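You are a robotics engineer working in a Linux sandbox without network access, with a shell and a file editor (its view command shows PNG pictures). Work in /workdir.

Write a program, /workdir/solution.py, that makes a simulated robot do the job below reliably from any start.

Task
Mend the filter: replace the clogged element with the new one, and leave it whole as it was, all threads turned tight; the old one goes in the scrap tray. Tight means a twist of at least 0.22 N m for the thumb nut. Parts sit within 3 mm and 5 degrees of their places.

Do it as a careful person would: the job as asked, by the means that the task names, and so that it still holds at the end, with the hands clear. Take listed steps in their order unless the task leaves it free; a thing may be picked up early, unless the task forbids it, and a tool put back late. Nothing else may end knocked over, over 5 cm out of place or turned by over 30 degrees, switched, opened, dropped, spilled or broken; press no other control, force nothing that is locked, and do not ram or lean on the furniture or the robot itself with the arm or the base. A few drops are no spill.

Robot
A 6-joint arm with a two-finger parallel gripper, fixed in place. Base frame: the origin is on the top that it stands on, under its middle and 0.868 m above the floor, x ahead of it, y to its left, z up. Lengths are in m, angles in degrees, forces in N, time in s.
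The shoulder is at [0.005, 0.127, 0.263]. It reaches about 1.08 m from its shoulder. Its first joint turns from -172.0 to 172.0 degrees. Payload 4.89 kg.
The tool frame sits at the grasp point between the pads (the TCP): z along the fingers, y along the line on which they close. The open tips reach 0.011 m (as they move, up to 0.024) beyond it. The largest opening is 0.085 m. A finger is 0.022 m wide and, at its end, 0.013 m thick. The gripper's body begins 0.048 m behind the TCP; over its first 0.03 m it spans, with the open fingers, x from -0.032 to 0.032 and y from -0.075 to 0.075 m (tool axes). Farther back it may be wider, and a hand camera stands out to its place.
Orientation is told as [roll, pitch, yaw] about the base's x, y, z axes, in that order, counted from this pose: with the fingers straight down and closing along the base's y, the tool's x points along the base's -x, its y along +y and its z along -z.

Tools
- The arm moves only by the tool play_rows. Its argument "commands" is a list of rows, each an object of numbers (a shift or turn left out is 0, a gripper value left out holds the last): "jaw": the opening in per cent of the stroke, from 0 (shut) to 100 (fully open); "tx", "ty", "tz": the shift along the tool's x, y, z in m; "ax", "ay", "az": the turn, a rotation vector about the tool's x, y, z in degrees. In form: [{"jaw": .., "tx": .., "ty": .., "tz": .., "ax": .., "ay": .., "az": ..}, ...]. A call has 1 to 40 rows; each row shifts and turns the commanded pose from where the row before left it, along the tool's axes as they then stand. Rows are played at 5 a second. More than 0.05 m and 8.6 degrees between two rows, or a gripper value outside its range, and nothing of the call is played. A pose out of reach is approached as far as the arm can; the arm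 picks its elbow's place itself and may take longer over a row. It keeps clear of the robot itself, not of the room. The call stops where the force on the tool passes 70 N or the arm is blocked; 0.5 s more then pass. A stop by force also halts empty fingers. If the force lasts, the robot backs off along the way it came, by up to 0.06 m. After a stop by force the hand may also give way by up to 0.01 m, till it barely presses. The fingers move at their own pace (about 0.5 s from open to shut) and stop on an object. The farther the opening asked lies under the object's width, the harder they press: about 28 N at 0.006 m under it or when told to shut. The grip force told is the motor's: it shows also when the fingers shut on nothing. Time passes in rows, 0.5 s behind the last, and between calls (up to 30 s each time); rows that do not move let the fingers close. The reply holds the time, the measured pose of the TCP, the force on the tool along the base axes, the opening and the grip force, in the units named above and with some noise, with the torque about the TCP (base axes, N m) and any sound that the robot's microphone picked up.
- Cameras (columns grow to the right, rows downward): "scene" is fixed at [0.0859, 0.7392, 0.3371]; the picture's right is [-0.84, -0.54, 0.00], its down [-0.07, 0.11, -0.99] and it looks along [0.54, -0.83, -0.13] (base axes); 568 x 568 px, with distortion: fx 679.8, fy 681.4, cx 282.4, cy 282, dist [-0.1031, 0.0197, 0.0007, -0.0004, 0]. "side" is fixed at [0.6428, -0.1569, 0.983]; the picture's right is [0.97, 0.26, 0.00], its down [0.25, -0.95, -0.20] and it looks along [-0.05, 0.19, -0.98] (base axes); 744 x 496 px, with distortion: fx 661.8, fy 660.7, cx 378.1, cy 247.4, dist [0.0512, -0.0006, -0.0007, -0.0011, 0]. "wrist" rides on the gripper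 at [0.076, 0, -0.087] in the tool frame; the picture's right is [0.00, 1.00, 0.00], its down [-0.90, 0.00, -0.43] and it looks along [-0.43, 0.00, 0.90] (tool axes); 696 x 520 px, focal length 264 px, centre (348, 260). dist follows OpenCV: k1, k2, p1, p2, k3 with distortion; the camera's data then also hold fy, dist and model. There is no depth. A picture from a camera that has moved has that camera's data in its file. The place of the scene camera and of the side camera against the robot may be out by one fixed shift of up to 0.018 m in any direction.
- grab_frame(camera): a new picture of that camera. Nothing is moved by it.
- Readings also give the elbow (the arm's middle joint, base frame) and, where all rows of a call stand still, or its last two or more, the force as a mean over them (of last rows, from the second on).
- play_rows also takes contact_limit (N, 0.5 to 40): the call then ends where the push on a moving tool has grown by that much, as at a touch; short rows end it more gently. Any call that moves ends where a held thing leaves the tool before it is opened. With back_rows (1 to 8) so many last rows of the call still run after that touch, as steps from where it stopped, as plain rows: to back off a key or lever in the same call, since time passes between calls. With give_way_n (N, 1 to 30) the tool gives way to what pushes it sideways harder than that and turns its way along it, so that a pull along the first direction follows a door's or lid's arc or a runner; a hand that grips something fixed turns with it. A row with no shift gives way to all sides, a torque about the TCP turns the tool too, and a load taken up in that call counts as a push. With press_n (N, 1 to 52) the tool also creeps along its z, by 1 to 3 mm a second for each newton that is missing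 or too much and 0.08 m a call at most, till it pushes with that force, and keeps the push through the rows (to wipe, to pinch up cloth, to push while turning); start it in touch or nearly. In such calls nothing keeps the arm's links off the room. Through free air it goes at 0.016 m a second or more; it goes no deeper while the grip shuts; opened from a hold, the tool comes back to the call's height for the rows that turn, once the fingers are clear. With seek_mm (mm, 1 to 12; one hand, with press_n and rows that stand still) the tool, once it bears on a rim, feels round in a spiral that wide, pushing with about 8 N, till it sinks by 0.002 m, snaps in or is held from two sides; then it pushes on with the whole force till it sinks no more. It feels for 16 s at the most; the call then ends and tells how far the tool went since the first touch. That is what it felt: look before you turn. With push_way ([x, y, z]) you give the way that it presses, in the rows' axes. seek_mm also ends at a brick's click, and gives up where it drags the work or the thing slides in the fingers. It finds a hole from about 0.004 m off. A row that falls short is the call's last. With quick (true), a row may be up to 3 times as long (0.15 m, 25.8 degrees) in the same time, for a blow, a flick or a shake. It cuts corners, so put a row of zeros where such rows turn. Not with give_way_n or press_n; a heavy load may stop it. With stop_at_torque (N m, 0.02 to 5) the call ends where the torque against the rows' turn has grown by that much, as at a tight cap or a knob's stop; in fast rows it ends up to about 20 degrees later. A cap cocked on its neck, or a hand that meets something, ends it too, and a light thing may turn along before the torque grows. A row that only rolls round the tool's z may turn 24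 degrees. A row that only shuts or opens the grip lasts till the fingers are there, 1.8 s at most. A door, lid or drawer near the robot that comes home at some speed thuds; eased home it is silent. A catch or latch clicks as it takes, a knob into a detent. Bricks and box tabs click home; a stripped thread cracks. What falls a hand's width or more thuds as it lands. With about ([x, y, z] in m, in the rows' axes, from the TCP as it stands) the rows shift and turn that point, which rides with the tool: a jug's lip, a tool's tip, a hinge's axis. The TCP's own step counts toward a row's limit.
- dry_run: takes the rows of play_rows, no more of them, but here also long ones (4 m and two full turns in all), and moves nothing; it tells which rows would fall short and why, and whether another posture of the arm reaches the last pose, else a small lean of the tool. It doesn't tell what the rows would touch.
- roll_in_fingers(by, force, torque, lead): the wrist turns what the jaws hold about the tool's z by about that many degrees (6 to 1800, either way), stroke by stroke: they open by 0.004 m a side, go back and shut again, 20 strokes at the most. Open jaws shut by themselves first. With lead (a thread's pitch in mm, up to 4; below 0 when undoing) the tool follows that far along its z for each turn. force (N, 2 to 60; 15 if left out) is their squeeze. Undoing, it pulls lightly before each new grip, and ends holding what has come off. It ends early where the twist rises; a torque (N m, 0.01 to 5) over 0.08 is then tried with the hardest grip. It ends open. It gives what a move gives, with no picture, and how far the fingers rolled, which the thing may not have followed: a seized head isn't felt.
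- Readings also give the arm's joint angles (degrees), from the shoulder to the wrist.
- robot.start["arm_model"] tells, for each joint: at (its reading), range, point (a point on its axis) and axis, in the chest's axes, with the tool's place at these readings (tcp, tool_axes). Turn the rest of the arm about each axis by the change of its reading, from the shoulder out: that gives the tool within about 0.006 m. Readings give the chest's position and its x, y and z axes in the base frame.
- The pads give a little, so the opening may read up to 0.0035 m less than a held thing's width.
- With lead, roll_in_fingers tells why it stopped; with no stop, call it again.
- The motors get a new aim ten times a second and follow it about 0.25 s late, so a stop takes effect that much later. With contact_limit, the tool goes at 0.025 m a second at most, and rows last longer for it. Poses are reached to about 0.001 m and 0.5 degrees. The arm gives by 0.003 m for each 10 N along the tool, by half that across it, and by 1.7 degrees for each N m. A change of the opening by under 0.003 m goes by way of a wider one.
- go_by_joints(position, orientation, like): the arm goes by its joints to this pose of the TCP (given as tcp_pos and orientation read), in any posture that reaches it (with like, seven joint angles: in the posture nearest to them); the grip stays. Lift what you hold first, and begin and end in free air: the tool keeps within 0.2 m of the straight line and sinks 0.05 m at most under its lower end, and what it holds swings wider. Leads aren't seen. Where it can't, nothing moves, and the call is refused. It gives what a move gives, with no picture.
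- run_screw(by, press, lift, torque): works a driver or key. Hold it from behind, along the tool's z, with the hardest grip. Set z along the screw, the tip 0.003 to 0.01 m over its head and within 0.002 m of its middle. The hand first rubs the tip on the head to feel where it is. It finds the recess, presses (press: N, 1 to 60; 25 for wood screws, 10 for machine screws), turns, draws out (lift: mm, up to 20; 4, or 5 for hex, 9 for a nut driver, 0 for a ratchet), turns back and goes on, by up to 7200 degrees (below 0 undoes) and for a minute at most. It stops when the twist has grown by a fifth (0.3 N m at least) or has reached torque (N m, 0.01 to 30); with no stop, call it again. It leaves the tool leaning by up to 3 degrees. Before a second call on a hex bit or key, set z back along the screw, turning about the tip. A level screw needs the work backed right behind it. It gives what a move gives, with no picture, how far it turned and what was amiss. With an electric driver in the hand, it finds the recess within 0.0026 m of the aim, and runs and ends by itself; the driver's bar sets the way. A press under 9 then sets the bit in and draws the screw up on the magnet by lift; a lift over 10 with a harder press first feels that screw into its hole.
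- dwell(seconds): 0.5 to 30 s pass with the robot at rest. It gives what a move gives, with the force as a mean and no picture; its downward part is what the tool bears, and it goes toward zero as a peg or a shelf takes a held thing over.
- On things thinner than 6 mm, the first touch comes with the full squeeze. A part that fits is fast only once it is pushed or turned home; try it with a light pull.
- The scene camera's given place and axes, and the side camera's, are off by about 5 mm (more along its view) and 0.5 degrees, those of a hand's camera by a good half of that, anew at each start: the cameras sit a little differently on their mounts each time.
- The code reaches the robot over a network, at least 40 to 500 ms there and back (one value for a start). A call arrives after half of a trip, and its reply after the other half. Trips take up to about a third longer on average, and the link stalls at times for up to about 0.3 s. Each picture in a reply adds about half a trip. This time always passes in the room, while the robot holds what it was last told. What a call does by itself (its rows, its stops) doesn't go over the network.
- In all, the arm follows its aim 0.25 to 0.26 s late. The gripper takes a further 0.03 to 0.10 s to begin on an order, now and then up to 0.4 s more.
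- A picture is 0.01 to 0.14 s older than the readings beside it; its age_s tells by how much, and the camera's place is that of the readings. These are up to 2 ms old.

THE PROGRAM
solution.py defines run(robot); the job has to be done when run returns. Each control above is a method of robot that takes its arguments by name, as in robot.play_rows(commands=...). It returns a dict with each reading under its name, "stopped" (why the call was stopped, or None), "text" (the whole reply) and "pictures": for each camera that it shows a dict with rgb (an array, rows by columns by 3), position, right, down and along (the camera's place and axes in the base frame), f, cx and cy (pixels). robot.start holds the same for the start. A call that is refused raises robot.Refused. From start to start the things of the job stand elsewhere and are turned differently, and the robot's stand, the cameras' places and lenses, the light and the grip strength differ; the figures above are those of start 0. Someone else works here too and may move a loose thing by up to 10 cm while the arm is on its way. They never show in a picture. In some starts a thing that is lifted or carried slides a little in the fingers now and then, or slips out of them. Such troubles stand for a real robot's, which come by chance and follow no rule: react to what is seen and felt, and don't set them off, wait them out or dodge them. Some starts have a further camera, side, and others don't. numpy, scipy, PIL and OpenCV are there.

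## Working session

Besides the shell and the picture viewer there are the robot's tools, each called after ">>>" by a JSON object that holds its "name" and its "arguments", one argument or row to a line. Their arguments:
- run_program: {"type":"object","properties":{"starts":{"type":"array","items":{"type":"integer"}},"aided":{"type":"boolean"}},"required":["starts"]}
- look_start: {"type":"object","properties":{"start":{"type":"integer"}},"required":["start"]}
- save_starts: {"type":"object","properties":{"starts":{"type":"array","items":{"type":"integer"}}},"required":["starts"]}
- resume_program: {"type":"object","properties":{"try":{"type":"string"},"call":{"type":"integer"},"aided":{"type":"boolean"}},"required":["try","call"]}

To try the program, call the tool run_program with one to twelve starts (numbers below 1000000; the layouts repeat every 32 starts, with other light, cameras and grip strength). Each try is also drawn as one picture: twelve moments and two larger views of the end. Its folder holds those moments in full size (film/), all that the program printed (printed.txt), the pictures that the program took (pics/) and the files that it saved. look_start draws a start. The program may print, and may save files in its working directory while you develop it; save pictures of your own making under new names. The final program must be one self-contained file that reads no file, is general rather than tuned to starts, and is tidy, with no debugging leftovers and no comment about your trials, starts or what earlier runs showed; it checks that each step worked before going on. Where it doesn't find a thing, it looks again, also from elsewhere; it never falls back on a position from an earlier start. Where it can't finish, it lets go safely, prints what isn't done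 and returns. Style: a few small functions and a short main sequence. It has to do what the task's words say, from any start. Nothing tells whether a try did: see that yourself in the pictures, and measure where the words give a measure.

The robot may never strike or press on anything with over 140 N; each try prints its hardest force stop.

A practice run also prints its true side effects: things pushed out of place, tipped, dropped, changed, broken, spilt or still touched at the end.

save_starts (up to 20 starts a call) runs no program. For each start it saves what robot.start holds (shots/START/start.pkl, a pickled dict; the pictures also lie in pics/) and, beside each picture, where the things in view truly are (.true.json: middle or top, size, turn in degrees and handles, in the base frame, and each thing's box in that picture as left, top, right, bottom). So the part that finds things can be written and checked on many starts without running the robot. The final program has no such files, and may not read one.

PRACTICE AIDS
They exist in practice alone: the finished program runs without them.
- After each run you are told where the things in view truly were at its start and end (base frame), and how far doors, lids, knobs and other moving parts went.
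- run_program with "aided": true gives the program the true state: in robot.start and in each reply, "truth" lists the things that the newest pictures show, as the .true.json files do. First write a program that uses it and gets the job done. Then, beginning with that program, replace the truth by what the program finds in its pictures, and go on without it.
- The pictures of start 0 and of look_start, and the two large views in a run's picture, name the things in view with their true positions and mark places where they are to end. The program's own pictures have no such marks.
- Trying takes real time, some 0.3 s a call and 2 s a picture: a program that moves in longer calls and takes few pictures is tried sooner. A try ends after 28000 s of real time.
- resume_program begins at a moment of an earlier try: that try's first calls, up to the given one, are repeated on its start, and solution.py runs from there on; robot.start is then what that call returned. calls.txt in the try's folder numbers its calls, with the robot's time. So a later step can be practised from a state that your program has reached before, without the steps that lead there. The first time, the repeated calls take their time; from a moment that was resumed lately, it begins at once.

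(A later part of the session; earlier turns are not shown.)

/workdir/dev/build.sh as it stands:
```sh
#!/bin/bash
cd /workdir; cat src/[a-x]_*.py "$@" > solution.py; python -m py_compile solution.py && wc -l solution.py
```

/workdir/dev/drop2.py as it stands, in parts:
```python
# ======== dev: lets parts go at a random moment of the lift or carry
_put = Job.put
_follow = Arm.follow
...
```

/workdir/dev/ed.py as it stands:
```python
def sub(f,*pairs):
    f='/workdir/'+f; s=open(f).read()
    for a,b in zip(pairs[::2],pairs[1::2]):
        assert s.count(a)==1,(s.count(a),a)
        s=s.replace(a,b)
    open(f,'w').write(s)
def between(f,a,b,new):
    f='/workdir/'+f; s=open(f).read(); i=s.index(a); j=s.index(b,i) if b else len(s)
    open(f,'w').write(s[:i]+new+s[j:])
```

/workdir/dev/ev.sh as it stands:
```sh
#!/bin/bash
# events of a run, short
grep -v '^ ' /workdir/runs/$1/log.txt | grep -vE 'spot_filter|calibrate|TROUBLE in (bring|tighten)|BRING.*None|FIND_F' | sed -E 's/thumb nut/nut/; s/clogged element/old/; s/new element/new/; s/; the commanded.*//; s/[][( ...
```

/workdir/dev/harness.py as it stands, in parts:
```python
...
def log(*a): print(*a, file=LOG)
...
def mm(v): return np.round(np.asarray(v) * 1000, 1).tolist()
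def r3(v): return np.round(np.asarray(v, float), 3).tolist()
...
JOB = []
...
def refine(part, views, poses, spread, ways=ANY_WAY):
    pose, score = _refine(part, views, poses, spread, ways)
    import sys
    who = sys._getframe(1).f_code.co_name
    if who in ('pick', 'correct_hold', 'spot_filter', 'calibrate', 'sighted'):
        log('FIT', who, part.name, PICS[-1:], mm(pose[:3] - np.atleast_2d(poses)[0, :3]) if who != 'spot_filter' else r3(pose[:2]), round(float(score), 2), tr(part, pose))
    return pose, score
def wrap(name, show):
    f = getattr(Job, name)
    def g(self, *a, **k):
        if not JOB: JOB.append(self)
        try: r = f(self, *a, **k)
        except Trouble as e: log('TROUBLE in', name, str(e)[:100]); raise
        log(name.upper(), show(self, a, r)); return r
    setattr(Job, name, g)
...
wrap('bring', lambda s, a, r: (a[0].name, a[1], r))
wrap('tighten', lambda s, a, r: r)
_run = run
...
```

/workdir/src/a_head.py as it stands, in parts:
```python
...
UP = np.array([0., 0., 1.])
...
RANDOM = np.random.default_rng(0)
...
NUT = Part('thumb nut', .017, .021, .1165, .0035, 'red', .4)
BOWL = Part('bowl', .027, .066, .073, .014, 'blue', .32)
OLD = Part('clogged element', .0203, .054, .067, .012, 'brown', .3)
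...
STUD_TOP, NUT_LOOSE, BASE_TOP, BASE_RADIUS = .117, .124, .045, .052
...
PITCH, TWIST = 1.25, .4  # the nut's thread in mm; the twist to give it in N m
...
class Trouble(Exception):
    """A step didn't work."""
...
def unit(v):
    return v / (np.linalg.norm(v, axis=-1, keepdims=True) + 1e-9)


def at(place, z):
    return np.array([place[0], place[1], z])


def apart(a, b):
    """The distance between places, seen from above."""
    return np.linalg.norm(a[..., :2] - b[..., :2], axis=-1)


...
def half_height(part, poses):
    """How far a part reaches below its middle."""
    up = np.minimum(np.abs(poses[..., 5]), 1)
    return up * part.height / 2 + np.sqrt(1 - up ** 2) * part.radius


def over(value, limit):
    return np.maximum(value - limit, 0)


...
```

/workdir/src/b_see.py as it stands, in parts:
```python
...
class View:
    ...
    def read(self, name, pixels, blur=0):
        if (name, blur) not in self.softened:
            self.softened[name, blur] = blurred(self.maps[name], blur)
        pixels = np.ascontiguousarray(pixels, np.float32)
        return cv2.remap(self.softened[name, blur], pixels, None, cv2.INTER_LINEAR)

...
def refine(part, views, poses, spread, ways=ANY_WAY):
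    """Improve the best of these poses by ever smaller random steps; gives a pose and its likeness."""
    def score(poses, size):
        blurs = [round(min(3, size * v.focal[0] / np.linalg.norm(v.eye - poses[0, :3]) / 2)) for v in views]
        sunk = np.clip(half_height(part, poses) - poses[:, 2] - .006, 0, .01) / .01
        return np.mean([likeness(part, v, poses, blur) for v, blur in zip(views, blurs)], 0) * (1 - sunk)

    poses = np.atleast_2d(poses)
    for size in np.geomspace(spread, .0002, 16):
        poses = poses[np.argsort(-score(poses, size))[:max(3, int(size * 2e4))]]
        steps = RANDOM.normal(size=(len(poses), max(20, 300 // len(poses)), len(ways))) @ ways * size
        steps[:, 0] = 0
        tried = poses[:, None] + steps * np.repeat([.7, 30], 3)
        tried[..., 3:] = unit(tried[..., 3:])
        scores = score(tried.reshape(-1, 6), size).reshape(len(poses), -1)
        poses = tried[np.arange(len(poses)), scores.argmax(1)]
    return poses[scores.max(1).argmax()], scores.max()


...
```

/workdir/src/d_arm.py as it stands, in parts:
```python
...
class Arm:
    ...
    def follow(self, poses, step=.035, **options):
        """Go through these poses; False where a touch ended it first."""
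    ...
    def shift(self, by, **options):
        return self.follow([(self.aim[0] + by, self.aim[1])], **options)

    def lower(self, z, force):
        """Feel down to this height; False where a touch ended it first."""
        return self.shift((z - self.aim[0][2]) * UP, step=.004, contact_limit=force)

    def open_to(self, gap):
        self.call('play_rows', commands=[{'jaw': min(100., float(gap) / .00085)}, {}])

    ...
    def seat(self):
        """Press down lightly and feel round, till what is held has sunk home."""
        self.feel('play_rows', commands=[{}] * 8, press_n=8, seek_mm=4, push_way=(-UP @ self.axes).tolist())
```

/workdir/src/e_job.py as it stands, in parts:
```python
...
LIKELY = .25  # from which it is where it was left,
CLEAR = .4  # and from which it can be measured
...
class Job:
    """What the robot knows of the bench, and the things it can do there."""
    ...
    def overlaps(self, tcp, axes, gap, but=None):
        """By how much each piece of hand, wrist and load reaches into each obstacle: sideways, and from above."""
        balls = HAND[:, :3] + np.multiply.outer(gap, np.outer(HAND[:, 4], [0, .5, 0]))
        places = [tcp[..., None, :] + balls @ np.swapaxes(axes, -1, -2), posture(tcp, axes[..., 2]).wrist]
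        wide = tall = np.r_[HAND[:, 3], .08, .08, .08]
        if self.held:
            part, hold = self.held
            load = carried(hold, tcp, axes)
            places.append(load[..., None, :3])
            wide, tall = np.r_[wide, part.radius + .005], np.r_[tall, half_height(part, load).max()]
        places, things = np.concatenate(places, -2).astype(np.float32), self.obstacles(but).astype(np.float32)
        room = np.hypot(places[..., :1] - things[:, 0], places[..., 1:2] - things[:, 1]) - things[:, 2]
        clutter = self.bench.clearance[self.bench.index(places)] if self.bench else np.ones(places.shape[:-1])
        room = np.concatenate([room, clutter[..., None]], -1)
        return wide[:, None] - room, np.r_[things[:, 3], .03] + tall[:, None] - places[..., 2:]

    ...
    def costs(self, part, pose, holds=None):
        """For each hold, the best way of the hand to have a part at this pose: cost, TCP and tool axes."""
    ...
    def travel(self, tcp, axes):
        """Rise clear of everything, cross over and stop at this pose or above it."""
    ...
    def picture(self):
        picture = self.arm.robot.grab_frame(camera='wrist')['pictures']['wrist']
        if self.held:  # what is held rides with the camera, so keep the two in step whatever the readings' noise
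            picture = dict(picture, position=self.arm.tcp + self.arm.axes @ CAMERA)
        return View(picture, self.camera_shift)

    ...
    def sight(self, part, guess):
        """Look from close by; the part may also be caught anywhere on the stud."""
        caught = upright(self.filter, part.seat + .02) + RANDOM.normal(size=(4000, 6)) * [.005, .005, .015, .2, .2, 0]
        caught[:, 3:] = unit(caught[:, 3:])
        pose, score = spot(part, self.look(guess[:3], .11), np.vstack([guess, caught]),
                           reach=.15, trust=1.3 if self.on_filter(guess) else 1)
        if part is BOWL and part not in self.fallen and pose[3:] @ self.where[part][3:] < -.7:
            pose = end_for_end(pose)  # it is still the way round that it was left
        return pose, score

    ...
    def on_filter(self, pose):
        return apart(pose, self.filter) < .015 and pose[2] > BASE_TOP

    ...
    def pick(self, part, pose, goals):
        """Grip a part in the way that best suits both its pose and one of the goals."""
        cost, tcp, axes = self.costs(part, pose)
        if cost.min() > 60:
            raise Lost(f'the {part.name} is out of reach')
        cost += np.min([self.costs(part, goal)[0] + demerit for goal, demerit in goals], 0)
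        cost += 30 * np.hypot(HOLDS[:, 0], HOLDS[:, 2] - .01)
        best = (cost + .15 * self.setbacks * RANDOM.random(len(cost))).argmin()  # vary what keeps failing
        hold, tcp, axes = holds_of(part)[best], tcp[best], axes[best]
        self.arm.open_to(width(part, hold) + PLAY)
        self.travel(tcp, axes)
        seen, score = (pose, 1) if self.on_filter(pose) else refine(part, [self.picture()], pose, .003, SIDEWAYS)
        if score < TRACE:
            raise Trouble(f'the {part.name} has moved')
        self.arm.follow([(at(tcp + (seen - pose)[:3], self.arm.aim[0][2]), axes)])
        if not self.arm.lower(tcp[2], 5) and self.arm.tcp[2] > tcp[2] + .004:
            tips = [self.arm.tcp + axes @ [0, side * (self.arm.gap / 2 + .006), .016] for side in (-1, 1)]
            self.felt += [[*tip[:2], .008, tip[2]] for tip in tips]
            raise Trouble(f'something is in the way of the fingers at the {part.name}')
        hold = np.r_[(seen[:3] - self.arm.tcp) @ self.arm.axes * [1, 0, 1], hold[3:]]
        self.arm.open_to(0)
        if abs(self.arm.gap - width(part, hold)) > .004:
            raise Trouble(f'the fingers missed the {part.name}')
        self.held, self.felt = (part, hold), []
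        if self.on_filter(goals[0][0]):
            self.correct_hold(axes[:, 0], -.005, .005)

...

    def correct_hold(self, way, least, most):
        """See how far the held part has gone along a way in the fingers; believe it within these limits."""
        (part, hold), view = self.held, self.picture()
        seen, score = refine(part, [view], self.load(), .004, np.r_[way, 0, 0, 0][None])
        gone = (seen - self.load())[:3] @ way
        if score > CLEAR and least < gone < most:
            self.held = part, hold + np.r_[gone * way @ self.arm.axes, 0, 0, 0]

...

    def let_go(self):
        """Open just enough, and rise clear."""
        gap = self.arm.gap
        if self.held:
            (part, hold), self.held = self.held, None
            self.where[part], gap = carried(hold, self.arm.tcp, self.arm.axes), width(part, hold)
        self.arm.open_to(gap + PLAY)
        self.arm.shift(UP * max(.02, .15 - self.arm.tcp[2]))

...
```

```bash
cd /workdir; dev/ev.sh 035_start183 | head -30; grep -A32 "PICK ('clogged" runs/035_start183/log.txt | head -48 | grep '^ ' | cut -c1-200
```

```text
SPOT new 14 16 .59 .079 .027 0 0 1.0 .85 err -.4 .6 0 tilt 0/0 8s
SURVEY .7 .086 0 shift 1.4 1.1 1.2 err -.1 .8 .5 tilt 0/0
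SPOT nut 18 20 .7 .085 .116 0 0 1.0 .92 err -.2 -.1 .5 tilt 0/0 6s
UNSCREW None
PUT .621 .016 .008 .002 .001 1.0 -.1 .1 -14.7
SPOT nut 36 38 .621 .016 .01 0 0 1.0 .84 err -.1 .7 -.5 tilt 0/0 6s
BRING nut bench True
SPOT bowl 40 42 .701 .084 .072 0 0 1.0 .29 err .8 -.5 -1.3 tilt 0/0 2s
PICK bowl .2 -.3 -.2 hold -.002 0 .024 0 0 -1.0 err .2 -.9 .5 tilt 0/0
PUT .541 .013 .033 .002 0 1.0 0 0 -15.0
SPOT bowl 55 57 .539 .013 .033 0 0 1.0 .68 err -1.0 .1 0 tilt 0/0 3s
BRING bowl bench True
SPOT old 59 61 .699 .084 .065 0 0 1.0 .45 err -.9 -.6 -2.4 tilt 0/0 3s
PICK old .2 -.1 -.2 hold -.001 0 .023 0 0 -1.0 err .8 .8 -.5 tilt 0/1
TROUBLE in put something is in the way of the old
TROUBLE in put something is in the way of the old
SPOT old 79 81 .814 0 .025 -.978 -.206 0 .61 err -.8 .7 1.4 tilt 90/90 4s
SPOT old 83 85 .814 -.001 .025 .978 .208 0 .56 err -.6 0 .6 tilt 90/90 4s
BRING old tray True
SPOT new 88 90 .59 .078 .027 0 0 1.0 .8 err -.1 -.2 0 tilt 0/0 5s
FIT pick new 93 -.1 .5 0 .93 err -.2 .3 0 tilt 0/0
FIT correct_hold new 97 -.1 0 0 .77 err -.1 -1.8 .4 tilt 0/0
PICK new .3 -.1 .1 hold .001 0 .023 0 0 -1.0 err -.1 -1.8 .4 tilt 0/0
FIT correct_hold new 99 0 0 .7 .88 err .7 -.8 .1 tilt 0/0
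PUT .701 .085 .068 .007 .007 1.0 -.4 .4 .5
SPOT new 107 109 .7 .086 .066 0 0 1.0 .76 err .4 1.2 -1.3 tilt 0/0 3s
BRING new filter True
SPOT bowl 111 113 .54 .014 .033 0 0 1.0 .48 err 0 .6 0 tilt 0/0 3s
FIT pick bowl 116 -.5 -.8 0 .8 err -.5 -.2 0 tilt 0/0
FIT correct_hold bowl 120 -1.7 .4 0 .64 err -2.3 .1 .4 tilt 0/0
 68 play {'contact_limit': 20} 18 t 375.3 [0.6994, 0.0855, 0.1788] [0.2, -0.1, -0.2] F [0.4, -0.7, -0.4] -0.01 gap 0.0394 j [-4.5, 28.5, -4.2]   
 69 play  9 t 377.8 [0.8623, 0.0937, 0.0948] [-0.1, -0.1, 0.2] F [0.9, 0.3, -0.4] -0.03 gap 0.0394 j [-2.9, 54.4, -3.1]   
 70 play {'contact_limit': 4} 13 t 379.7 [0.8623, 0.0911, 0.0759] [-0.1, -0.1, 0.2] F [0.4, 0.4, 1.0] -0.01 gap 0.0394 j [-3.0, 55.6, -3.2]   stopped in row 6: the force on the tool changed by as much
 71 play  6 t 382.6 [0.788, -0.0164, 0.0946] [0.0, 0.0, -15.1] F [-1.0, -0.2, -0.2] 0.01 gap 0.0394 j [-11.9, 44.6, 3.2]   
 72 play {'contact_limit': 4} 14 t 383.7 [0.7882, -0.0163, 0.0945] [-0.1, 0.0, -15.0] F [1.0, 0.3, 0.5] 0.01 gap 0.0394 j [-11.8, 44.6, 3.2]   stopped in row 2: the force on the tool changed by as muc
 73 play {'contact_limit': 4} 19 t 384.9 [0.7877, -0.0161, 0.0945] [-0.1, 0.0, -15.0] F [0.1, 0.6, 0.3] 0.02 gap 0.0394 j [-11.8, 44.6, 3.2]   stopped in row 2: the force on the tool changed by as muc
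 74 play  2 t 386.2 [0.7876, -0.0155, 0.0942] [-0.1, 0.0, -15.0] F [0.6, -0.2, 0.2] 0.02 gap 0.0631 j [-11.8, 44.4, 3.2]   
 75 play  2 t 387.3 [0.7872, -0.018, 0.1512] [-0.1, 0.0, -15.0] F [-0.7, -0.3, 0.6] 0.03 gap 0.0631 j [-12.0, 40.4, 3.0]   
 76 dwel {'seconds': 2} 0 t 390.1 [0.7872, -0.018, 0.1512] [-0.1, 0.0, -15.0] F [-0.4, 0.5, 0.0] -0.02 gap 0.0631 j [-12.0, 40.4, 3.0]   
 77 play  2 t 391.4 [0.7872, -0.018, 0.1512] [-0.1, 0.0, -15.0] F [0.2, 0.3, -0.3] 0.0 gap 0.0852 j [-12.0, 40.4, 3.0]   
 78 play  12 t 394.6 [0.7908, 0.0243, 0.181] [0.0, 0.1, -92.1] F [-0.2, -0.3, -0.9] 0.0 gap 0.0852 j [-8.7, 38.7, 83.4]   
 80 play  24 t 400.5 [0.7738, -0.0525, 0.1811] [0.2, 0.1, 68.1] F [0.1, -0.1, -0.4] 0.03 gap 0.0852 j [-15.0, 36.9, -83.1]   
 82 play  3 t 405.8 [0.801, -0.0389, 0.1593] [0.3, 0.1, 69.7] F [0.0, 0.7, 1.8] 0.04 gap 0.0852 j [-13.3, 41.7, -83.1]   
 84 play  24 t 411.9 [0.8157, 0.0397, 0.1372] [0.0, 0.2, -90.4] F [-0.4, -1.1, 0.3] 0.01 gap 0.0852 j [-7.3, 44.7, 83.0]   
 87 play  11 t 419.1 [0.5864, 0.119, 0.1355] [0.3, 0.2, -86.1] F [-0.3, -0.2, 0.3] 0.0 gap 0.0852 j [-1.7, 20.7, 84.3]   
 89 play  24 t 425.0 [0.577, 0.0414, 0.1353] [-0.2, 0.0, 73.9] F [0.9, 0.4, 0.5] 0.0 gap 0.0852 j [-10.5, 18.6, -84.4]   
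 91 play  2 t 431.4 [0.577, 0.0413, 0.1353] [-0.2, 0.1, 73.8] F [-0.4, -0.7, 0.4] -0.01 gap 0.0621 j [-10.4, 18.6, -84.2]   
 92 play  12 t 434.4 [0.5901, 0.0777, 0.0869] [-0.3, 0.0, 0.0] F [-0.1, -0.3, -0.6] 0.0 gap 0.0621 j [-6.0, 26.0, -6.0]   
 94 play  1 t 435.9 [0.59, 0.0788, 0.0884] [-0.2, 0.0, 0.1] F [0.1, 0.6, -0.6] -0.02 gap 0.0621 j [-5.9, 26.0, -6.0]   
 95 play {'contact_limit': 5} 10 t 438.7 [0.5902, 0.0771, 0.0497] [-0.2, 0.0, 0.1] F [0.2, -0.2, -0.3] 0.0 gap 0.0621 j [-6.0, 30.9, -6.1]   
 96 play  2 t 439.9 [0.5904, 0.0771, 0.0501] [0.3, -0.1, 0.1] F [-0.6, 0.6, 1.7] 0.0 gap 0.0396 j [-6.2, 30.8, -6.3]   
 98 play  9 t 443.0 [0.7023, 0.0852, 0.1781] [-0.1, 0.2, 0.1] F [0.4, 0.6, -0.2] -0.03 gap 0.0396 j [-4.3, 29.0, -4.4]   
```

```bash
cd /workdir; cp -r src dev/src_034; cat > dev/e1.py <<'EOF'
exec(open('dev/ed.py').read())
sub('src/e_job.py',
"""            wide, tall = np.r_[wide, part.radius + .005], np.r_[tall, half_height(part, load).max()]
""","""            wide = np.r_[wide, part.radius + .005]
            tall = np.r_[tall, half_height(part, load).max() + part.height / 2]  # it may hang lower than it was gripped
""",
"self.correct_hold(axes[:, 0], -.005, .005)","self.centre_hold()")
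between('src/e_job.py','    def correct_hold','    def let_go','''    def note_hold(self, pose):
        hold = np.r_[(pose[:3] - self.arm.tcp) @ self.arm.axes, pose[3:] @ self.arm.axes]
        self.held = self.held[0], hold.round(4)

    def centre_hold(self):
        """See how far across the pads the part sits."""
        across = np.r_[self.arm.axes[:, 0], 0, 0, 0]
        seen, score = refine(self.held[0], [self.picture()], self.load(), .004, across[None])
        if score > CLEAR and np.linalg.norm(seen - self.load()) < .005:
            self.note_hold(seen)

    def has_slid(self):
        """See whether the part has slid down or tipped between the pads, and if so, note how it sits now."""
        part, views, load, pinch = self.held[0], [self.picture()], self.load(), self.arm.axes[:, 1]
        down = unit(pinch * pinch[2] - UP)
        ways = np.array([[*down, 0, 0, 0], [*np.cross(pinch, down), 0, 0, 0], [0, 0, 0, *np.cross(pinch, load[3:])]])
        steps = RANDOM.uniform([0, -.02, -1], [.6 * part.height, .02, 1], (3000, 3))
        slid = refine(part, views, load + steps[:100, :1] * ways[0], .003, ways[:1])
        tipped = refine(part, views, normed(load + steps @ ways), .004, ways)
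        seen, score = tipped if tipped[1] > 1.3 * slid[1] else slid
        if score > LIKELY and (seen - load) @ ways[0] > .0015:
            self.note_hold(seen)
            return True

    def draw_off(self):
        """Draw the held part straight up and gently, if it is on the stud."""
        part, load = self.held[0], self.load()
        rise = over(STUD_TOP + .012 + part.height, load[2])
        if self.on_filter(load) and not self.arm.shift(rise * UP, step=.005, contact_limit=20):
            if part is NUT:
                self.seats[NUT] = NUT_LOOSE - PITCH / 1000  # its thread has caught
            raise Trouble(f'the {part.name} is stuck on the filter')

    def carry(self, goals):
        """Bring the held part over the goal that suits its hold best; gives that goal."""
        part, hold = self.held
        plans = [(*self.costs(part, goal, hold[None]), goal, demerit) for goal, demerit in goals]
        _, (tcp,), (axes,), goal, _ = min(plans, key=lambda plan: plan[0][0] + plan[4])
        self.travel(tcp, axes)
        return goal

    def insert(self, goal):
        """Work the held part down over the stud."""
        self.arm.seat()
        (part, hold), aside, short = self.held, apart(self.load(), goal), (self.load() - goal)[2]
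        if part is BOWL and short > OLD.height - .01 and aside < .005:
            self.held = part, hold * [1, 1, 1, -1, -1, -1]  # it stands squarely on the element, so its lid is down

    def arrived(self, goal):
        return (self.load() - goal)[2] < (.003 if self.held[0] is NUT and self.on_filter(goal) else .015)

    def put(self, goals):
        """Carry the held part to one of the goals, feel it down there and let go."""
        self.draw_off()
        goal = self.carry(goals)
        if self.has_slid():
            goal = self.carry(goals)
        self.arm.shift(at(goal - self.load(), 0))
        self.arm.lower(self.arm.tcp[2] + (goal - self.load())[2] - .012, 4)
        if self.on_filter(goal):
            self.insert(goal)
        if not (self.arrived(goal) or self.has_slid() and self.arrived(goal)):
            raise Trouble(f'the {self.held[0].name} does not go down')
        self.let_go()

''')
sub('src/a_head.py','def at(place, z):','''def normed(poses):
    return np.concatenate([poses[..., :3], unit(poses[..., 3:])], -1)


def at(place, z):''')
sub('src/b_see.py','''        tried = poses[:, None] + steps * np.repeat([.7, 30], 3)
        tried[..., 3:] = unit(tried[..., 3:])
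''','''        tried = normed(poses[:, None] + steps * np.repeat([.7, 30], 3))
''')
sub('src/e_job.py','''        caught[:, 3:] = unit(caught[:, 3:])
''','',"np.vstack([guess, caught])","np.vstack([guess, normed(caught)])")
sub('dev/harness.py',"('pick', 'correct_hold', 'spot_filter', 'calibrate', 'sighted')","('pick', 'centre_hold', 'spot_filter', 'calibrate', 'has_slid')",
"mm(pose[:3] - np.atleast_2d(poses)[0, :3]) if who","mm(pose[:3] - (JOB[0].load() if who == 'has_slid' else np.atleast_2d(poses)[0])[:3]) if who",
"wrap('tighten'","""_has_slid = Job.has_slid
def has_slid(self):
    before = self.held[1]; r = _has_slid(self)
    _json.dump(dict(part=self.held[0].name, hold=before.tolist(), tcp=self.arm.tcp.tolist(), axes=self.arm.axes.tolist()), open(f'h{CALLS[0]:03d}.json', 'w'))
    if r: log('SLID', r3(self.held[1]))
    return r
Job.has_slid = has_slid
wrap('tighten'""")
EOF
python dev/e1.py; cat > dev/slide.py <<'EOF'


# ======== dev: regrips parts higher up and askew, unknown to the program
_put0 = Job.put
SL = dict(R=None)
def put(self, goals):
    import sys
    if SL['R'] is None: SL['R'] = np.random.default_rng(int(self.arm.robot.start['pictures']['wrist']['rgb'].sum()))
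    R, (part, hold), arm = SL['R'], self.held, self.arm
    if sys._getframe(2).f_code.co_name != 'recover' and R.random() < .7 and not (part is NUT and self.on_filter(self.load())):
        s = R.uniform(.002, .006) if part is NUT else R.uniform(.006, .022)
        a = R.uniform(-30, 30) * (R.random() < .5) * (not self.on_filter(self.load()))
        arm.open_to(arm.gap + .008)
        pivot = arm.aim[0] + arm.aim[1] @ [0, 0, .018]; axes = arm.aim[1] @ Rotation.from_rotvec([0, a, 0], degrees=True).as_matrix()
        arm.follow([(pivot + s * UP - axes @ [0, 0, .018], axes)], step=.005); arm.open_to(0)
        log('REGRIP', part.name, round(s * 1000), round(a), arm.gap)
    return _put0(self, goals)
Job.put = put
EOF
dev/build.sh dev/harness.py dev/slide.py
```

```text
1077 solution.py
```

>>> {"name": "run_program", "arguments": {
  "starts": [183,187,190],
  "aided": true
}}

```text
start 183: the program ran to its end; ended at 824 s after 198 calls; force stops 0; side effects: none; picture: runs/036_start183/film.png
truly, at the start (base frame, m): element middle [0.59, 0.078, 0.027], turned -143.0 degrees; filter bowl middle [0.7, 0.085, 0.073], turned -180.0 degrees; thumb nut middle [0.7, 0.085, 0.116], turned -180.0 degrees; clogged element middle [0.7, 0.085, 0.067], turned -180.0 degrees; scrap tray top [0.87, 0.09, 0.004], turned -180.0 degrees; gauge lift lever middle [0.492, -0.321, 0.148], turned to -0.0 degrees (shut 0.0, open 50.0); sanding block middle [0.5, -0.13, 0.015], turned -176.0 degrees; sponge middle [0.34, -0.13, 0.016]; gauge plunger middle [0.54, -0.34, 0.069], slid to -0.0 (shut 0.0, open 0.026); chip brush middle [0.655, -0.175, 0.008], turned -90.0 degrees; bench scale tare button middle [0.265, -0.274, 0.019], slid to -0.0 (shut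 0.0, open 0.002)
truly, at the end (base frame, m): element middle [0.7, 0.085, 0.067], turned -143.0 degrees; filter bowl middle [0.7, 0.084, 0.073], turned 168.0 degrees; thumb nut middle [0.7, 0.085, 0.116], turned 137.0 degrees; clogged element middle [0.864, 0.094, 0.031], turned 180.0 degrees; scrap tray top [0.87, 0.09, 0.004], turned 180.0 degrees; scrap tray middle [0.87, 0.09, 0.011], turned 180.0 degrees; engraved plate middle [0.885, -0.15, 0.008], turned -179.0 degrees; outfeed tray middle [0.81, -0.15, 0.007], turned 180.0 degrees; black plate middle [1.016, -0.15, 0.008], turned -179.0 degrees; chip brush middle [0.655, -0.175, 0.008], turned -90.0 degrees; black plate middle [1.09, -0.15, 0.008], turned 178.0 degrees; infeed tray middle [1.09, -0.15, 0.007], turned -180.0 degrees; top tool cabinet drawer middle [0.715, 0.059, -0.169], slid to 0.0 (shut 0.0, open 0.375); sanding block middle [0.5, -0.13, 0.015], turned -176.0 degrees; engraving bit middle [0.754, -0.36, 0.032], turned -180.0 degrees; bit block middle [0.77, -0.36, 0.012], turned -180.0 degrees
truly, parts that move: gauge lift lever turns from 0 (shut) to 50 (open) degrees: -0 at the start, -0 to -0 on the way, -0 at the end; gauge plunger slides from 0 (shut) to 26 (open) mm: -0 at the start, -0 to -0 on the way, -0 at the end; bench scale tare button slides from 0 (shut) to 2 (open) mm: -0 at the start, -0 to -0 on the way, -0 at the end; top tool cabinet drawer slides from 0 (shut) to 375 (open) mm: 0 at the start, 0 to 0 on the way, 0 at the end; second tool cabinet drawer slides from 0 (shut) to 375 (open) mm: 0 at the start, 0 to 0 on the way, 0 at the end
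The filter is mended.

start 187: the program ran to its end; ended at 811 s after 192 calls; force stops 0; side effects: none; picture: runs/036_start187/film.png
truly, at the start (base frame, m): element middle [0.305, -0.341, 0.027], turned -53.0 degrees; filter bowl middle [0.414, -0.435, 0.073], turned 135.0 degrees; thumb nut middle [0.414, -0.435, 0.116], turned 135.0 degrees; clogged element middle [0.414, -0.435, 0.067], turned 135.0 degrees; scrap tray top [0.537, -0.552, 0.004], turned 135.0 degrees; gauge lift lever middle [-0.02, -0.575, 0.148], turned to -0.0 degrees (shut 0.0, open 50.0); gauge plunger middle [0.0, -0.622, 0.069], slid to -0.0 (shut 0.0, open 0.026); sanding block middle [0.12, -0.445, 0.015], turned 139.0 degrees; chip brush middle [0.198, -0.587, 0.008], turned -135.0 degrees; sponge middle [0.007, -0.332, 0.016]; engraving bit middle [0.137, -0.788, 0.032], turned 135.0 degrees; bench scale middle [-0.17, -0.481, 0.009], turned 135.0 degrees; outfeed tray middle [0.325, -0.679, 0.007], turned 135.0 degrees; engraving bit middle [0.16, -0.81, 0.032], turned 135.0 degrees; bit block middle [0.148, -0.799, 0.012], turned 135.0 degrees; emergency stop middle [0.012, -0.861, 0.1], slid to 0.0 (shut 0.0, open 0.008)
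truly, at the end (base frame, m): element middle [0.413, -0.435, 0.067], turned -31.0 degrees; filter bowl middle [0.413, -0.435, 0.073], turned 136.0 degrees; thumb nut middle [0.414, -0.435, 0.116], turned 126.0 degrees; clogged element middle [0.533, -0.544, 0.031], turned 134.0 degrees; scrap tray top [0.537, -0.552, 0.004], turned 135.0 degrees; scrap tray middle [0.537, -0.552, 0.011], turned 135.0 degrees; engraved plate middle [0.378, -0.732, 0.008], turned 136.0 degrees; outfeed tray middle [0.325, -0.679, 0.007], turned 135.0 degrees; black plate middle [0.471, -0.824, 0.008], turned 135.0 degrees; chip brush middle [0.198, -0.587, 0.008], turned -135.0 degrees; black plate middle [0.523, -0.877, 0.008], turned 133.0 degrees; infeed tray middle [0.523, -0.877, 0.007], turned 135.0 degrees; top tool cabinet drawer middle [0.406, -0.464, -0.169], slid to 0.0 (shut 0.0, open 0.375); black plate middle [0.576, -0.93, 0.008], turned 136.0 degrees; sanding block middle [0.12, -0.445, 0.015], turned 139.0 degrees; engraving bit middle [0.182, -0.833, 0.032], turned 135.0 degrees
truly, parts that move: gauge lift lever turns from 0 (shut) to 50 (open) degrees: -0 at the start, -0 to -0 on the way, -0 at the end; gauge plunger slides from 0 (shut) to 26 (open) mm: -0 at the start, -0 to -0 on the way, -0 at the end; emergency stop slides from 0 (shut) to 8 (open) mm: 0 at the start, 0 to 0 on the way, 0 at the end; top tool cabinet drawer slides from 0 (shut) to 375 (open) mm: 0 at the start, 0 to 0 on the way, 0 at the end; second tool cabinet drawer slides from 0 (shut) to 375 (open) mm: 0 at the start, 0 to 0 on the way, 0 at the end; third tool cabinet drawer slides from 0 (shut) to 375 (open) mm: 0 at the start, 0 to 0 on the way, 0 at the end
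The filter is mended.

start 190: the program ran to its end; ended at 820 s after 191 calls; force stops 0; side effects: none; picture: runs/036_start190/film.png
truly, at the start (base frame, m): element middle [0.049, 0.436, 0.027], turned 114.0 degrees; filter bowl middle [0.015, 0.7, 0.073], turned -90.0 degrees; thumb nut middle [0.015, 0.7, 0.116], turned -90.0 degrees; clogged element middle [0.015, 0.7, 0.067], turned -90.0 degrees; scrap tray top [0.01, 0.87, 0.004], turned -90.0 degrees; gauge lift lever middle [0.421, 0.492, 0.148], turned to -0.0 degrees (shut 0.0, open 50.0); gauge plunger middle [0.44, 0.54, 0.069], slid to -0.0 (shut 0.0, open 0.026); sanding block middle [0.23, 0.5, 0.015], turned -86.0 degrees; chip brush middle [0.275, 0.655, 0.008], turned 0.0 degrees; sponge middle [0.23, 0.34, 0.016]; engraving bit middle [0.46, 0.754, 0.032], turned -90.0 degrees; outfeed tray middle [0.25, 0.81, 0.007], turned -90.0 degrees; engraving bit middle [0.46, 0.786, 0.032], turned -90.0 degrees; bit block middle [0.46, 0.77, 0.012], turned -90.0 degrees; emergency stop middle [0.601, 0.717, 0.1], slid to 0.0 (shut 0.0, open 0.008); engraving bit middle [0.46, 0.818, 0.032], turned -90.0 degrees
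truly, at the end (base frame, m): element middle [0.016, 0.7, 0.067], turned 85.0 degrees; filter bowl middle [0.015, 0.7, 0.073], turned -90.0 degrees; thumb nut middle [0.015, 0.7, 0.116], turned -120.0 degrees; clogged element middle [0.013, 0.869, 0.031], turned -90.0 degrees; scrap tray top [0.01, 0.87, 0.004], turned -90.0 degrees; scrap tray middle [0.01, 0.87, 0.011], turned -90.0 degrees; engraved plate middle [0.25, 0.885, 0.008], turned -89.0 degrees; outfeed tray middle [0.25, 0.81, 0.007], turned -90.0 degrees; black plate middle [0.25, 1.016, 0.008], turned -90.0 degrees; black plate middle [0.25, 1.09, 0.008], turned -92.0 degrees; infeed tray middle [0.25, 1.09, 0.007], turned -90.0 degrees; chip brush middle [0.275, 0.655, 0.008], turned 0.0 degrees; top tool cabinet drawer middle [0.042, 0.715, -0.169], slid to 0.0 (shut 0.0, open 0.375); black plate middle [0.25, 1.165, 0.008], turned -89.0 degrees; sanding block middle [0.23, 0.5, 0.015], turned -86.0 degrees; engraving bit middle [0.46, 0.818, 0.032], turned -90.0 degrees
truly, parts that move: gauge lift lever turns from 0 (shut) to 50 (open) degrees: -0 at the start, -0 to -0 on the way, -0 at the end; gauge plunger slides from 0 (shut) to 26 (open) mm: -0 at the start, -0 to -0 on the way, -0 at the end; emergency stop slides from 0 (shut) to 8 (open) mm: 0 at the start, 0 to 0 on the way, 0 at the end; top tool cabinet drawer slides from 0 (shut) to 375 (open) mm: 0 at the start, 0 to 0 on the way, 0 at the end; second tool cabinet drawer slides from 0 (shut) to 375 (open) mm: 0 at the start, 0 to 0 on the way, 0 at the end; third tool cabinet drawer slides from 0 (shut) to 375 (open) mm: 0 at the start, 0 to 0 on the way, 0 at the end; bench scale tare button slides from 0 (shut) to 2 (open) mm: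 -0 at the start, -0 to -0 on the way, -0 at the end
The filter is mended.
```

```bash
cd /workdir; for s in 183 187 190; do echo == $s; dev/ev.sh 036_start$s | grep -E "REGRIP|has_slid|SLID|TROUB" | sed 's/FIT has_slid//'; done
```

```text
== 183
 nut 31 0 0 5.9 .6 err -.6 1.0 .7 tilt 0/0
 nut 31 -.3 .1 6.1 .6 err -.9 1.1 1.0 tilt 0/0
REGRIP bowl 9 0 .0542
 bowl 55 0 0 -12.4 .86 err -1.4 -1.1 -2.4 tilt 0/0
 bowl 55 0 0 -12.4 .86 err -1.4 -1.0 -2.4 tilt 0/0
SLID 0 0 .035 0 0 -1.0
REGRIP old 16 0 .0395
 old 81 0 0 -14.5 .4 err -.6 -1.7 -.7 tilt 0/0
 old 81 2.0 0 -16.4 .65 err 1.4 -1.7 -2.6 tilt 1/0
SLID -.002 0 .04 .015 0 -1.0
REGRIP new 13 30 .0396
 new 108 0 0 -27.4 .21 err -5.7 -.5 -16.6 tilt 0/27
 new 108 9.5 0 -7.9 .65 err 3.8 -.6 2.9 tilt 34/27
SLID -.009 0 .03 .562 0 -.827
REGRIP bowl 9 19 .0557
 bowl 139 0 0 -4.0 .01 err -4.7 -.3 4.5 tilt 0/19
 bowl 139 6.4 0 -8.0 .39 err 1.7 -.3 .5 tilt 19/19
SLID -.007 0 .033 .33 0 -.944
REGRIP nut 2 0 .0333
 nut 166 0 0 .6 .67 err -.3 1.3 -1.8 tilt 0/0
 nut 166 -1.2 0 2.0 .68 err -1.5 1.3 -.4 tilt 1/0
== 187
 nut 31 0 0 1.1 .61 err -.7 -.4 .4 tilt 0/0
 nut 31 -.2 .3 1.4 .62 err -.9 -.1 .7 tilt 1/0
REGRIP bowl 13 0 .0557
 bowl 55 0 0 -14.3 .85 err 1.3 -.6 -2.3 tilt 0/0
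 bowl 55 .2 -.5 -15.0 .87 err 1.4 -1.0 -3.0 tilt 0/0
SLID 0 0 .038 0 0 -1.0
 old 78 0 0 -2.0 .48 err 2.3 -1.6 -1.5 tilt 0/0
 old 78 .6 -1.0 -3.1 .65 err 2.8 -2.6 -2.6 tilt 1/0
SLID -.002 0 .024 .013 0 -1.0
REGRIP new 11 -1 .0418
 new 105 0 0 -10.8 .87 err 0 -.1 .8 tilt 0/1
 new 105 1.1 -2.0 -13.1 .94 err 1.2 -2.1 -1.5 tilt 1/1
SLID .001 0 .031 0 0 -1.0
REGRIP bowl 10 -14 .0552
 bowl 132 0 0 -3.2 .08 err 2.1 -4.9 6.1 tilt 0/14
 bowl 132 -2.2 3.7 -12.2 .86 err -.1 -1.2 -2.9 tilt 13/14
SLID .004 0 .038 -.232 0 -.973
REGRIP nut 3 -6 .0336
 nut 159 0 0 -2.8 .56 err -.6 .5 1.1 tilt 0/7
 nut 159 -.2 .4 -1.9 .66 err -.9 .9 2.0 tilt 7/7
SLID -.001 0 .017 0 0 -1.0
== 190
 nut 31 0 0 1.1 .52 err .6 .4 -.2 tilt 0/0
 nut 31 -.7 -2.5 4.2 .56 err -.1 -2.1 2.9 tilt 4/0
REGRIP bowl 6 0 .054
 bowl 55 0 0 -5.3 .45 err -.9 -1.3 2.7 tilt 0/1
 bowl 55 .4 1.4 -7.5 .55 err -.5 .1 .5 tilt 0/1
SLID .001 0 .029 0 0 -1.0
REGRIP old 20 0 .0396
 old 81 0 0 -16.2 .27 err .3 -1.5 3.0 tilt 0/0
 old 81 0 .2 -17.1 .28 err .3 -1.2 2.1 tilt 4/0
SLID 0 0 .039 0 0 -1.0
 new 105 0 0 -1.3 .52 err -.2 -.1 -1.2 tilt 0/1
 new 105 0 -2.1 .5 .67 err -.2 -2.2 .7 tilt 1/1
REGRIP bowl 17 0 .054
 bowl 131 0 0 -20.1 .25 err -.9 2.9 -4.1 tilt 0/0
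 bowl 131 0 -1.7 -17.1 .43 err -.9 1.2 -1.1 tilt 0/0
SLID .001 0 .042 -.004 0 -1.0
REGRIP nut 5 -4 .0334
 nut 158 0 0 -3.8 .55 err .8 -1.1 .9 tilt 0/4
 nut 158 0 -2.5 -.4 .58 err .8 -3.6 4.3 tilt 9/4
SLID -.001 0 .022 0 0 -1.0
```

```bash
cd /workdir; sed -i 's/^_put = Job.put/_put = Job.put/' dev/drop2.py; dev/build.sh dev/harness.py dev/drop2.py
```

```text
1085 solution.py
```

>>> {"name": "run_program", "arguments": {
  "starts": [184,185,194,195,196,197],
  "aided": true
}}

```text
start 184: the program ran to its end; ended at 935 s after 236 calls; force stops 0; side effects: none; picture: runs/037_start184/film.png
truly, at the start (base frame, m): element middle [0.439, -0.049, 0.027], turned -46.0 degrees; filter bowl middle [0.6, -0.015, 0.073], turned -180.0 degrees; thumb nut middle [0.6, -0.015, 0.116], turned -180.0 degrees; clogged element middle [0.6, -0.015, 0.067], turned -180.0 degrees; scrap tray top [0.77, -0.01, 0.004], turned -180.0 degrees; outfeed tray middle [0.71, -0.25, 0.007], turned 180.0 degrees; scrap tray middle [0.77, -0.01, 0.011], turned -180.0 degrees; chip brush middle [0.555, -0.275, 0.008], turned -90.0 degrees; engraved plate middle [0.785, -0.25, 0.008], turned -179.0 degrees; sanding block middle [0.4, -0.23, 0.015], turned -176.0 degrees; gauge lift lever middle [0.392, -0.421, 0.148], turned to -0.0 degrees (shut 0.0, open 50.0)
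truly, at the end (base frame, m): 
truly, parts that move: gauge lift lever turns from 0 (shut) to 50 (open) degrees: -0 at the start, -0 to -0 on the way, -0 at the end; top tool cabinet drawer slides from 0 (shut) to 375 (open) mm: 0 at the start, 0 to 0 on the way, 0 at the end; second tool cabinet drawer slides from 0 (shut) to 375 (open) mm: 0 at the start, 0 to 0 on the way, 0 at the end; gauge plunger slides from 0 (shut) to 26 (open) mm: -0 at the start, -0 to -0 on the way, -0 at the end; third tool cabinet drawer slides from 0 (shut) to 375 (open) mm: 0 at the start, 0 to 0 on the way, 0 at the end; bench scale tare button slides from 0 (shut) to 2 (open) mm: -0 at the start, -0 to -0 on the way, -0 at the end
Trying again: the held thing left the tool
Trying again: the held thing left the tool
The filter is mended.

start 185: the program ran to its end; ended at 916 s after 238 calls; force stops 0; side effects: none; picture: runs/037_start185/film.png
truly, at the start (base frame, m): element middle [0.471, 0.035, 0.027], turned 149.0 degrees; filter bowl middle [0.6, 0.085, 0.073], turned 180.0 degrees; thumb nut middle [0.6, 0.085, 0.116], turned 180.0 degrees; clogged element middle [0.6, 0.085, 0.067], turned 180.0 degrees; scrap tray top [0.77, 0.09, 0.004], turned 180.0 degrees; gauge lift lever middle [0.392, -0.322, 0.148], turned to -0.0 degrees (shut 0.0, open 50.0); gauge plunger middle [0.44, -0.34, 0.069], slid to -0.0 (shut 0.0, open 0.026); sanding block middle [0.4, -0.13, 0.015], turned -176.0 degrees; sponge middle [0.24, -0.13, 0.016]; chip brush middle [0.555, -0.175, 0.008], turned -90.0 degrees; bench scale tare button middle [0.165, -0.274, 0.019], slid to -0.0 (shut 0.0, open 0.002)
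truly, at the end (base frame, m): element middle [0.6, 0.084, 0.067], turned 175.0 degrees; filter bowl middle [0.6, 0.084, 0.073], turned 80.0 degrees; thumb nut middle [0.6, 0.085, 0.116], turned 154.0 degrees; clogged element middle [0.806, 0.069, 0.031], turned -179.0 degrees; scrap tray top [0.77, 0.09, 0.004], turned 180.0 degrees; scrap tray middle [0.77, 0.09, 0.011], turned 180.0 degrees; engraved plate middle [0.785, -0.15, 0.008], turned -179.0 degrees; outfeed tray middle [0.71, -0.15, 0.007], turned 180.0 degrees; black plate middle [0.916, -0.15, 0.008], turned -180.0 degrees; black plate middle [0.99, -0.15, 0.008], turned 178.0 degrees; infeed tray middle [0.99, -0.15, 0.007], turned 180.0 degrees; chip brush middle [0.555, -0.175, 0.008], turned -90.0 degrees; black plate middle [1.065, -0.15, 0.008], turned -179.0 degrees; top tool cabinet drawer middle [0.615, 0.058, -0.169], slid to 0.0 (shut 0.0, open 0.375); engraving bit middle [0.718, -0.36, 0.032], turned 180.0 degrees; buffer tray middle [0.92, -0.34, 0.007], turned 180.0 degrees
truly, parts that move: gauge lift lever turns from 0 (shut) to 50 (open) degrees: -0 at the start, -0 to -0 on the way, -0 at the end; gauge plunger slides from 0 (shut) to 26 (open) mm: -0 at the start, -0 to -0 on the way, -0 at the end; bench scale tare button slides from 0 (shut) to 2 (open) mm: -0 at the start, -0 to -0 on the way, -0 at the end; top tool cabinet drawer slides from 0 (shut) to 375 (open) mm: 0 at the start, 0 to 0 on the way, 0 at the end; second tool cabinet drawer slides from 0 (shut) to 375 (open) mm: 0 at the start, 0 to 0 on the way, 0 at the end
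Trying again: the held thing left the tool
Trying again: the clogged element is stuck on the filter
Trying again: the held thing left the tool
Trying again: the clogged element has moved
The filter is mended.

start 194: the program ran to its end; ended at 876 s after 219 calls; force stops 0; side effects: none; picture: runs/037_start194/film.png
truly, at the start (base frame, m): element middle [0.437, 0.003, 0.027], turned -120.0 degrees; filter bowl middle [0.65, 0.035, 0.073], turned -180.0 degrees; thumb nut middle [0.65, 0.035, 0.116], turned -180.0 degrees; clogged element middle [0.65, 0.035, 0.067], turned -180.0 degrees; scrap tray top [0.82, 0.04, 0.004], turned -180.0 degrees; gauge lift lever middle [0.442, -0.371, 0.148], turned to -0.0 degrees (shut 0.0, open 50.0); gauge plunger middle [0.49, -0.39, 0.069], slid to -0.0 (shut 0.0, open 0.026); sanding block middle [0.45, -0.18, 0.015], turned -176.0 degrees; sponge middle [0.29, -0.18, 0.016]; chip brush middle [0.605, -0.225, 0.008], turned -90.0 degrees; bench scale tare button middle [0.215, -0.324, 0.019], slid to -0.0 (shut 0.0, open 0.002); bench scale middle [0.27, -0.41, 0.009], turned -180.0 degrees; engraving bit middle [0.704, -0.41, 0.032], turned -180.0 degrees
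truly, at the end (base frame, m): element middle [0.649, 0.035, 0.067], turned -134.0 degrees; filter bowl middle [0.649, 0.035, 0.073], turned -146.0 degrees; thumb nut middle [0.65, 0.035, 0.116], turned 134.0 degrees; clogged element middle [0.813, 0.041, 0.031], turned -168.0 degrees; scrap tray top [0.82, 0.04, 0.004], turned 180.0 degrees; scrap tray middle [0.82, 0.04, 0.011], turned 180.0 degrees; engraved plate middle [0.835, -0.2, 0.008], turned -179.0 degrees; outfeed tray middle [0.76, -0.2, 0.007], turned 180.0 degrees; black plate middle [0.966, -0.2, 0.008], turned -179.0 degrees; chip brush middle [0.605, -0.225, 0.008], turned -90.0 degrees; black plate middle [1.04, -0.2, 0.008], turned 178.0 degrees; infeed tray middle [1.04, -0.2, 0.007], turned -180.0 degrees; top tool cabinet drawer middle [0.665, 0.009, -0.169], slid to 0.0 (shut 0.0, open 0.375); black plate middle [1.115, -0.2, 0.008], turned -179.0 degrees; sanding block middle [0.449, -0.183, 0.015], turned -178.0 degrees; engraving bit middle [0.768, -0.41, 0.032], turned -180.0 degrees
truly, parts that move: gauge lift lever turns from 0 (shut) to 50 (open) degrees: -0 at the start, -0 to -0 on the way, -0 at the end; gauge plunger slides from 0 (shut) to 26 (open) mm: -0 at the start, -0 to -0 on the way, -0 at the end; bench scale tare button slides from 0 (shut) to 2 (open) mm: -0 at the start, -0 to -0 on the way, -0 at the end; top tool cabinet drawer slides from 0 (shut) to 375 (open) mm: 0 at the start, 0 to 0 on the way, 0 at the end
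Trying again: the held thing left the tool
Trying again: the held thing left the tool
The filter is mended.

start 195: the program ran to its end; ended at 956 s after 239 calls; force stops 0; side effects: none; picture: runs/037_start195/film.png
truly, at the start (base frame, m): element middle [0.468, 0.005, 0.027], turned -130.0 degrees; filter bowl middle [0.6, -0.015, 0.073], turned -180.0 degrees; thumb nut middle [0.6, -0.015, 0.116], turned -180.0 degrees; clogged element middle [0.6, -0.015, 0.067], turned -180.0 degrees; scrap tray top [0.77, -0.01, 0.004], turned -180.0 degrees; sanding block middle [0.4, -0.23, 0.015], turned -176.0 degrees
truly, at the end (base frame, m): element middle [0.6, -0.015, 0.067], turned -119.0 degrees; filter bowl middle [0.6, -0.015, 0.073], turned -157.0 degrees; thumb nut middle [0.6, -0.015, 0.116], turned 84.0 degrees; clogged element middle [0.766, -0.008, 0.031], turned 165.0 degrees; scrap tray top [0.77, -0.01, 0.004], turned 180.0 degrees; scrap tray middle [0.77, -0.01, 0.011], turned 180.0 degrees; engraved plate middle [0.785, -0.25, 0.008], turned -179.0 degrees; outfeed tray middle [0.71, -0.25, 0.007], turned 180.0 degrees; black plate middle [0.916, -0.25, 0.008], turned -179.0 degrees; chip brush middle [0.555, -0.275, 0.008], turned -90.0 degrees; black plate middle [0.99, -0.25, 0.008], turned 178.0 degrees; infeed tray middle [0.99, -0.25, 0.007], turned -180.0 degrees; top tool cabinet drawer middle [0.615, -0.041, -0.169], slid to 0.0 (shut 0.0, open 0.375); black plate middle [1.065, -0.25, 0.008], turned -179.0 degrees; sanding block middle [0.4, -0.23, 0.015], turned -176.0 degrees; engraving bit middle [0.718, -0.46, 0.032], turned -180.0 degrees
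truly, parts that move: top tool cabinet drawer slides from 0 (shut) to 375 (open) mm: 0 at the start, 0 to 0 on the way, 0 at the end; second tool cabinet drawer slides from 0 (shut) to 375 (open) mm: 0 at the start, 0 to 0 on the way, 0 at the end; gauge lift lever turns from 0 (shut) to 50 (open) degrees: -0 at the start, -0 to -0 on the way, -0 at the end; gauge plunger slides from 0 (shut) to 26 (open) mm: -0 at the start, -0 to -0 on the way, -0 at the end; bench scale tare button slides from 0 (shut) to 2 (open) mm: -0 at the start, -0 to -0 on the way, -0 at the end
Trying again: the held thing left the tool
Trying again: the held thing left the tool
The filter is mended.

start 196: the program ran to its end; ended at 910 s after 221 calls; force stops 0; side effects: none; picture: runs/037_start196/film.png
truly, at the start (base frame, m): element middle [0.425, -0.04, 0.027], turned 136.0 degrees; filter bowl middle [0.6, -0.015, 0.073], turned -180.0 degrees; thumb nut middle [0.6, -0.015, 0.116], turned -180.0 degrees; clogged element middle [0.6, -0.015, 0.067], turned -180.0 degrees; scrap tray top [0.77, -0.01, 0.004], turned -180.0 degrees; sanding block middle [0.4, -0.23, 0.015], turned -176.0 degrees; chip brush middle [0.555, -0.275, 0.008], turned -90.0 degrees; scrap tray middle [0.77, -0.01, 0.011], turned -180.0 degrees
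truly, at the end (base frame, m): element middle [0.601, -0.015, 0.067], turned 129.0 degrees; filter bowl middle [0.6, -0.016, 0.073], turned 179.0 degrees; thumb nut middle [0.6, -0.015, 0.116], turned 170.0 degrees; clogged element middle [0.763, -0.008, 0.031], turned 180.0 degrees; scrap tray top [0.77, -0.01, 0.004], turned -180.0 degrees; scrap tray middle [0.77, -0.01, 0.011], turned -180.0 degrees; engraved plate middle [0.785, -0.25, 0.008], turned -179.0 degrees; outfeed tray middle [0.71, -0.25, 0.007], turned 180.0 degrees; black plate middle [0.916, -0.25, 0.008], turned -179.0 degrees; chip brush middle [0.555, -0.275, 0.008], turned -90.0 degrees; black plate middle [0.99, -0.25, 0.008], turned 178.0 degrees; infeed tray middle [0.99, -0.25, 0.007], turned -180.0 degrees; top tool cabinet drawer middle [0.615, -0.041, -0.169], slid to 0.0 (shut 0.0, open 0.375); black plate middle [1.065, -0.25, 0.008], turned -179.0 degrees; sanding block middle [0.4, -0.23, 0.015], turned -176.0 degrees; engraving bit middle [0.686, -0.46, 0.032], turned -180.0 degrees
truly, parts that move: top tool cabinet drawer slides from 0 (shut) to 375 (open) mm: 0 at the start, 0 to 0 on the way, 0 at the end; second tool cabinet drawer slides from 0 (shut) to 375 (open) mm: 0 at the start, 0 to 0 on the way, 0 at the end; gauge lift lever turns from 0 (shut) to 50 (open) degrees: -0 at the start, -0 to -0 on the way, -0 at the end; gauge plunger slides from 0 (shut) to 26 (open) mm: -0 at the start, -0 to -0 on the way, -0 at the end; bench scale tare button slides from 0 (shut) to 2 (open) mm: -0 at the start, -0 to -0 on the way, -0 at the end
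Trying again: the held thing left the tool
Trying again: the held thing left the tool
The filter is mended.

start 197: the program ran to its end; ended at 857 s after 220 calls; force stops 0; side effects: none; picture: runs/037_start197/film.png
truly, at the start (base frame, m): element middle [0.567, -0.491, 0.027], turned -49.0 degrees; filter bowl middle [0.484, -0.506, 0.073], turned 135.0 degrees; thumb nut middle [0.484, -0.506, 0.116], turned 135.0 degrees; clogged element middle [0.484, -0.506, 0.067], turned 135.0 degrees; scrap tray top [0.608, -0.622, 0.004], turned 135.0 degrees; sanding block middle [0.191, -0.516, 0.015], turned 139.0 degrees; sponge middle [0.078, -0.403, 0.016]; gauge lift lever middle [0.05, -0.646, 0.148], turned to -0.0 degrees (shut 0.0, open 50.0); chip brush middle [0.269, -0.658, 0.008], turned -135.0 degrees; gauge plunger middle [0.071, -0.693, 0.069], slid to -0.0 (shut 0.0, open 0.026)
truly, at the end (base frame, m): element middle [0.484, -0.506, 0.067], turned -99.0 degrees; filter bowl middle [0.484, -0.505, 0.073], turned 135.0 degrees; thumb nut middle [0.484, -0.506, 0.116], turned 115.0 degrees; clogged element middle [0.61, -0.617, 0.031], turned 133.0 degrees; scrap tray top [0.608, -0.622, 0.004], turned 135.0 degrees; scrap tray middle [0.608, -0.622, 0.011], turned 135.0 degrees; engraved plate middle [0.449, -0.803, 0.008], turned 136.0 degrees; outfeed tray middle [0.396, -0.75, 0.007], turned 135.0 degrees; black plate middle [0.542, -0.895, 0.008], turned 136.0 degrees; chip brush middle [0.269, -0.658, 0.008], turned -135.0 degrees; black plate middle [0.594, -0.948, 0.008], turned 133.0 degrees; infeed tray middle [0.594, -0.948, 0.007], turned 135.0 degrees; top tool cabinet drawer middle [0.476, -0.535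, -0.169], slid to 0.0 (shut 0.0, open 0.375); black plate middle [0.647, -1.001, 0.008], turned 136.0 degrees; sanding block middle [0.191, -0.516, 0.015], turned 139.0 degrees; engraving bit middle [0.253, -0.904, 0.032], turned 135.0 degrees
truly, parts that move: gauge lift lever turns from 0 (shut) to 50 (open) degrees: -0 at the start, -0 to -0 on the way, -0 at the end; gauge plunger slides from 0 (shut) to 26 (open) mm: -0 at the start, -0 to -0 on the way, -0 at the end; top tool cabinet drawer slides from 0 (shut) to 375 (open) mm: 0 at the start, 0 to 0 on the way, 0 at the end; second tool cabinet drawer slides from 0 (shut) to 375 (open) mm: 0 at the start, 0 to 0 on the way, 0 at the end
Trying again: the held thing left the tool
Trying again: the held thing left the tool
The filter is mended.
```

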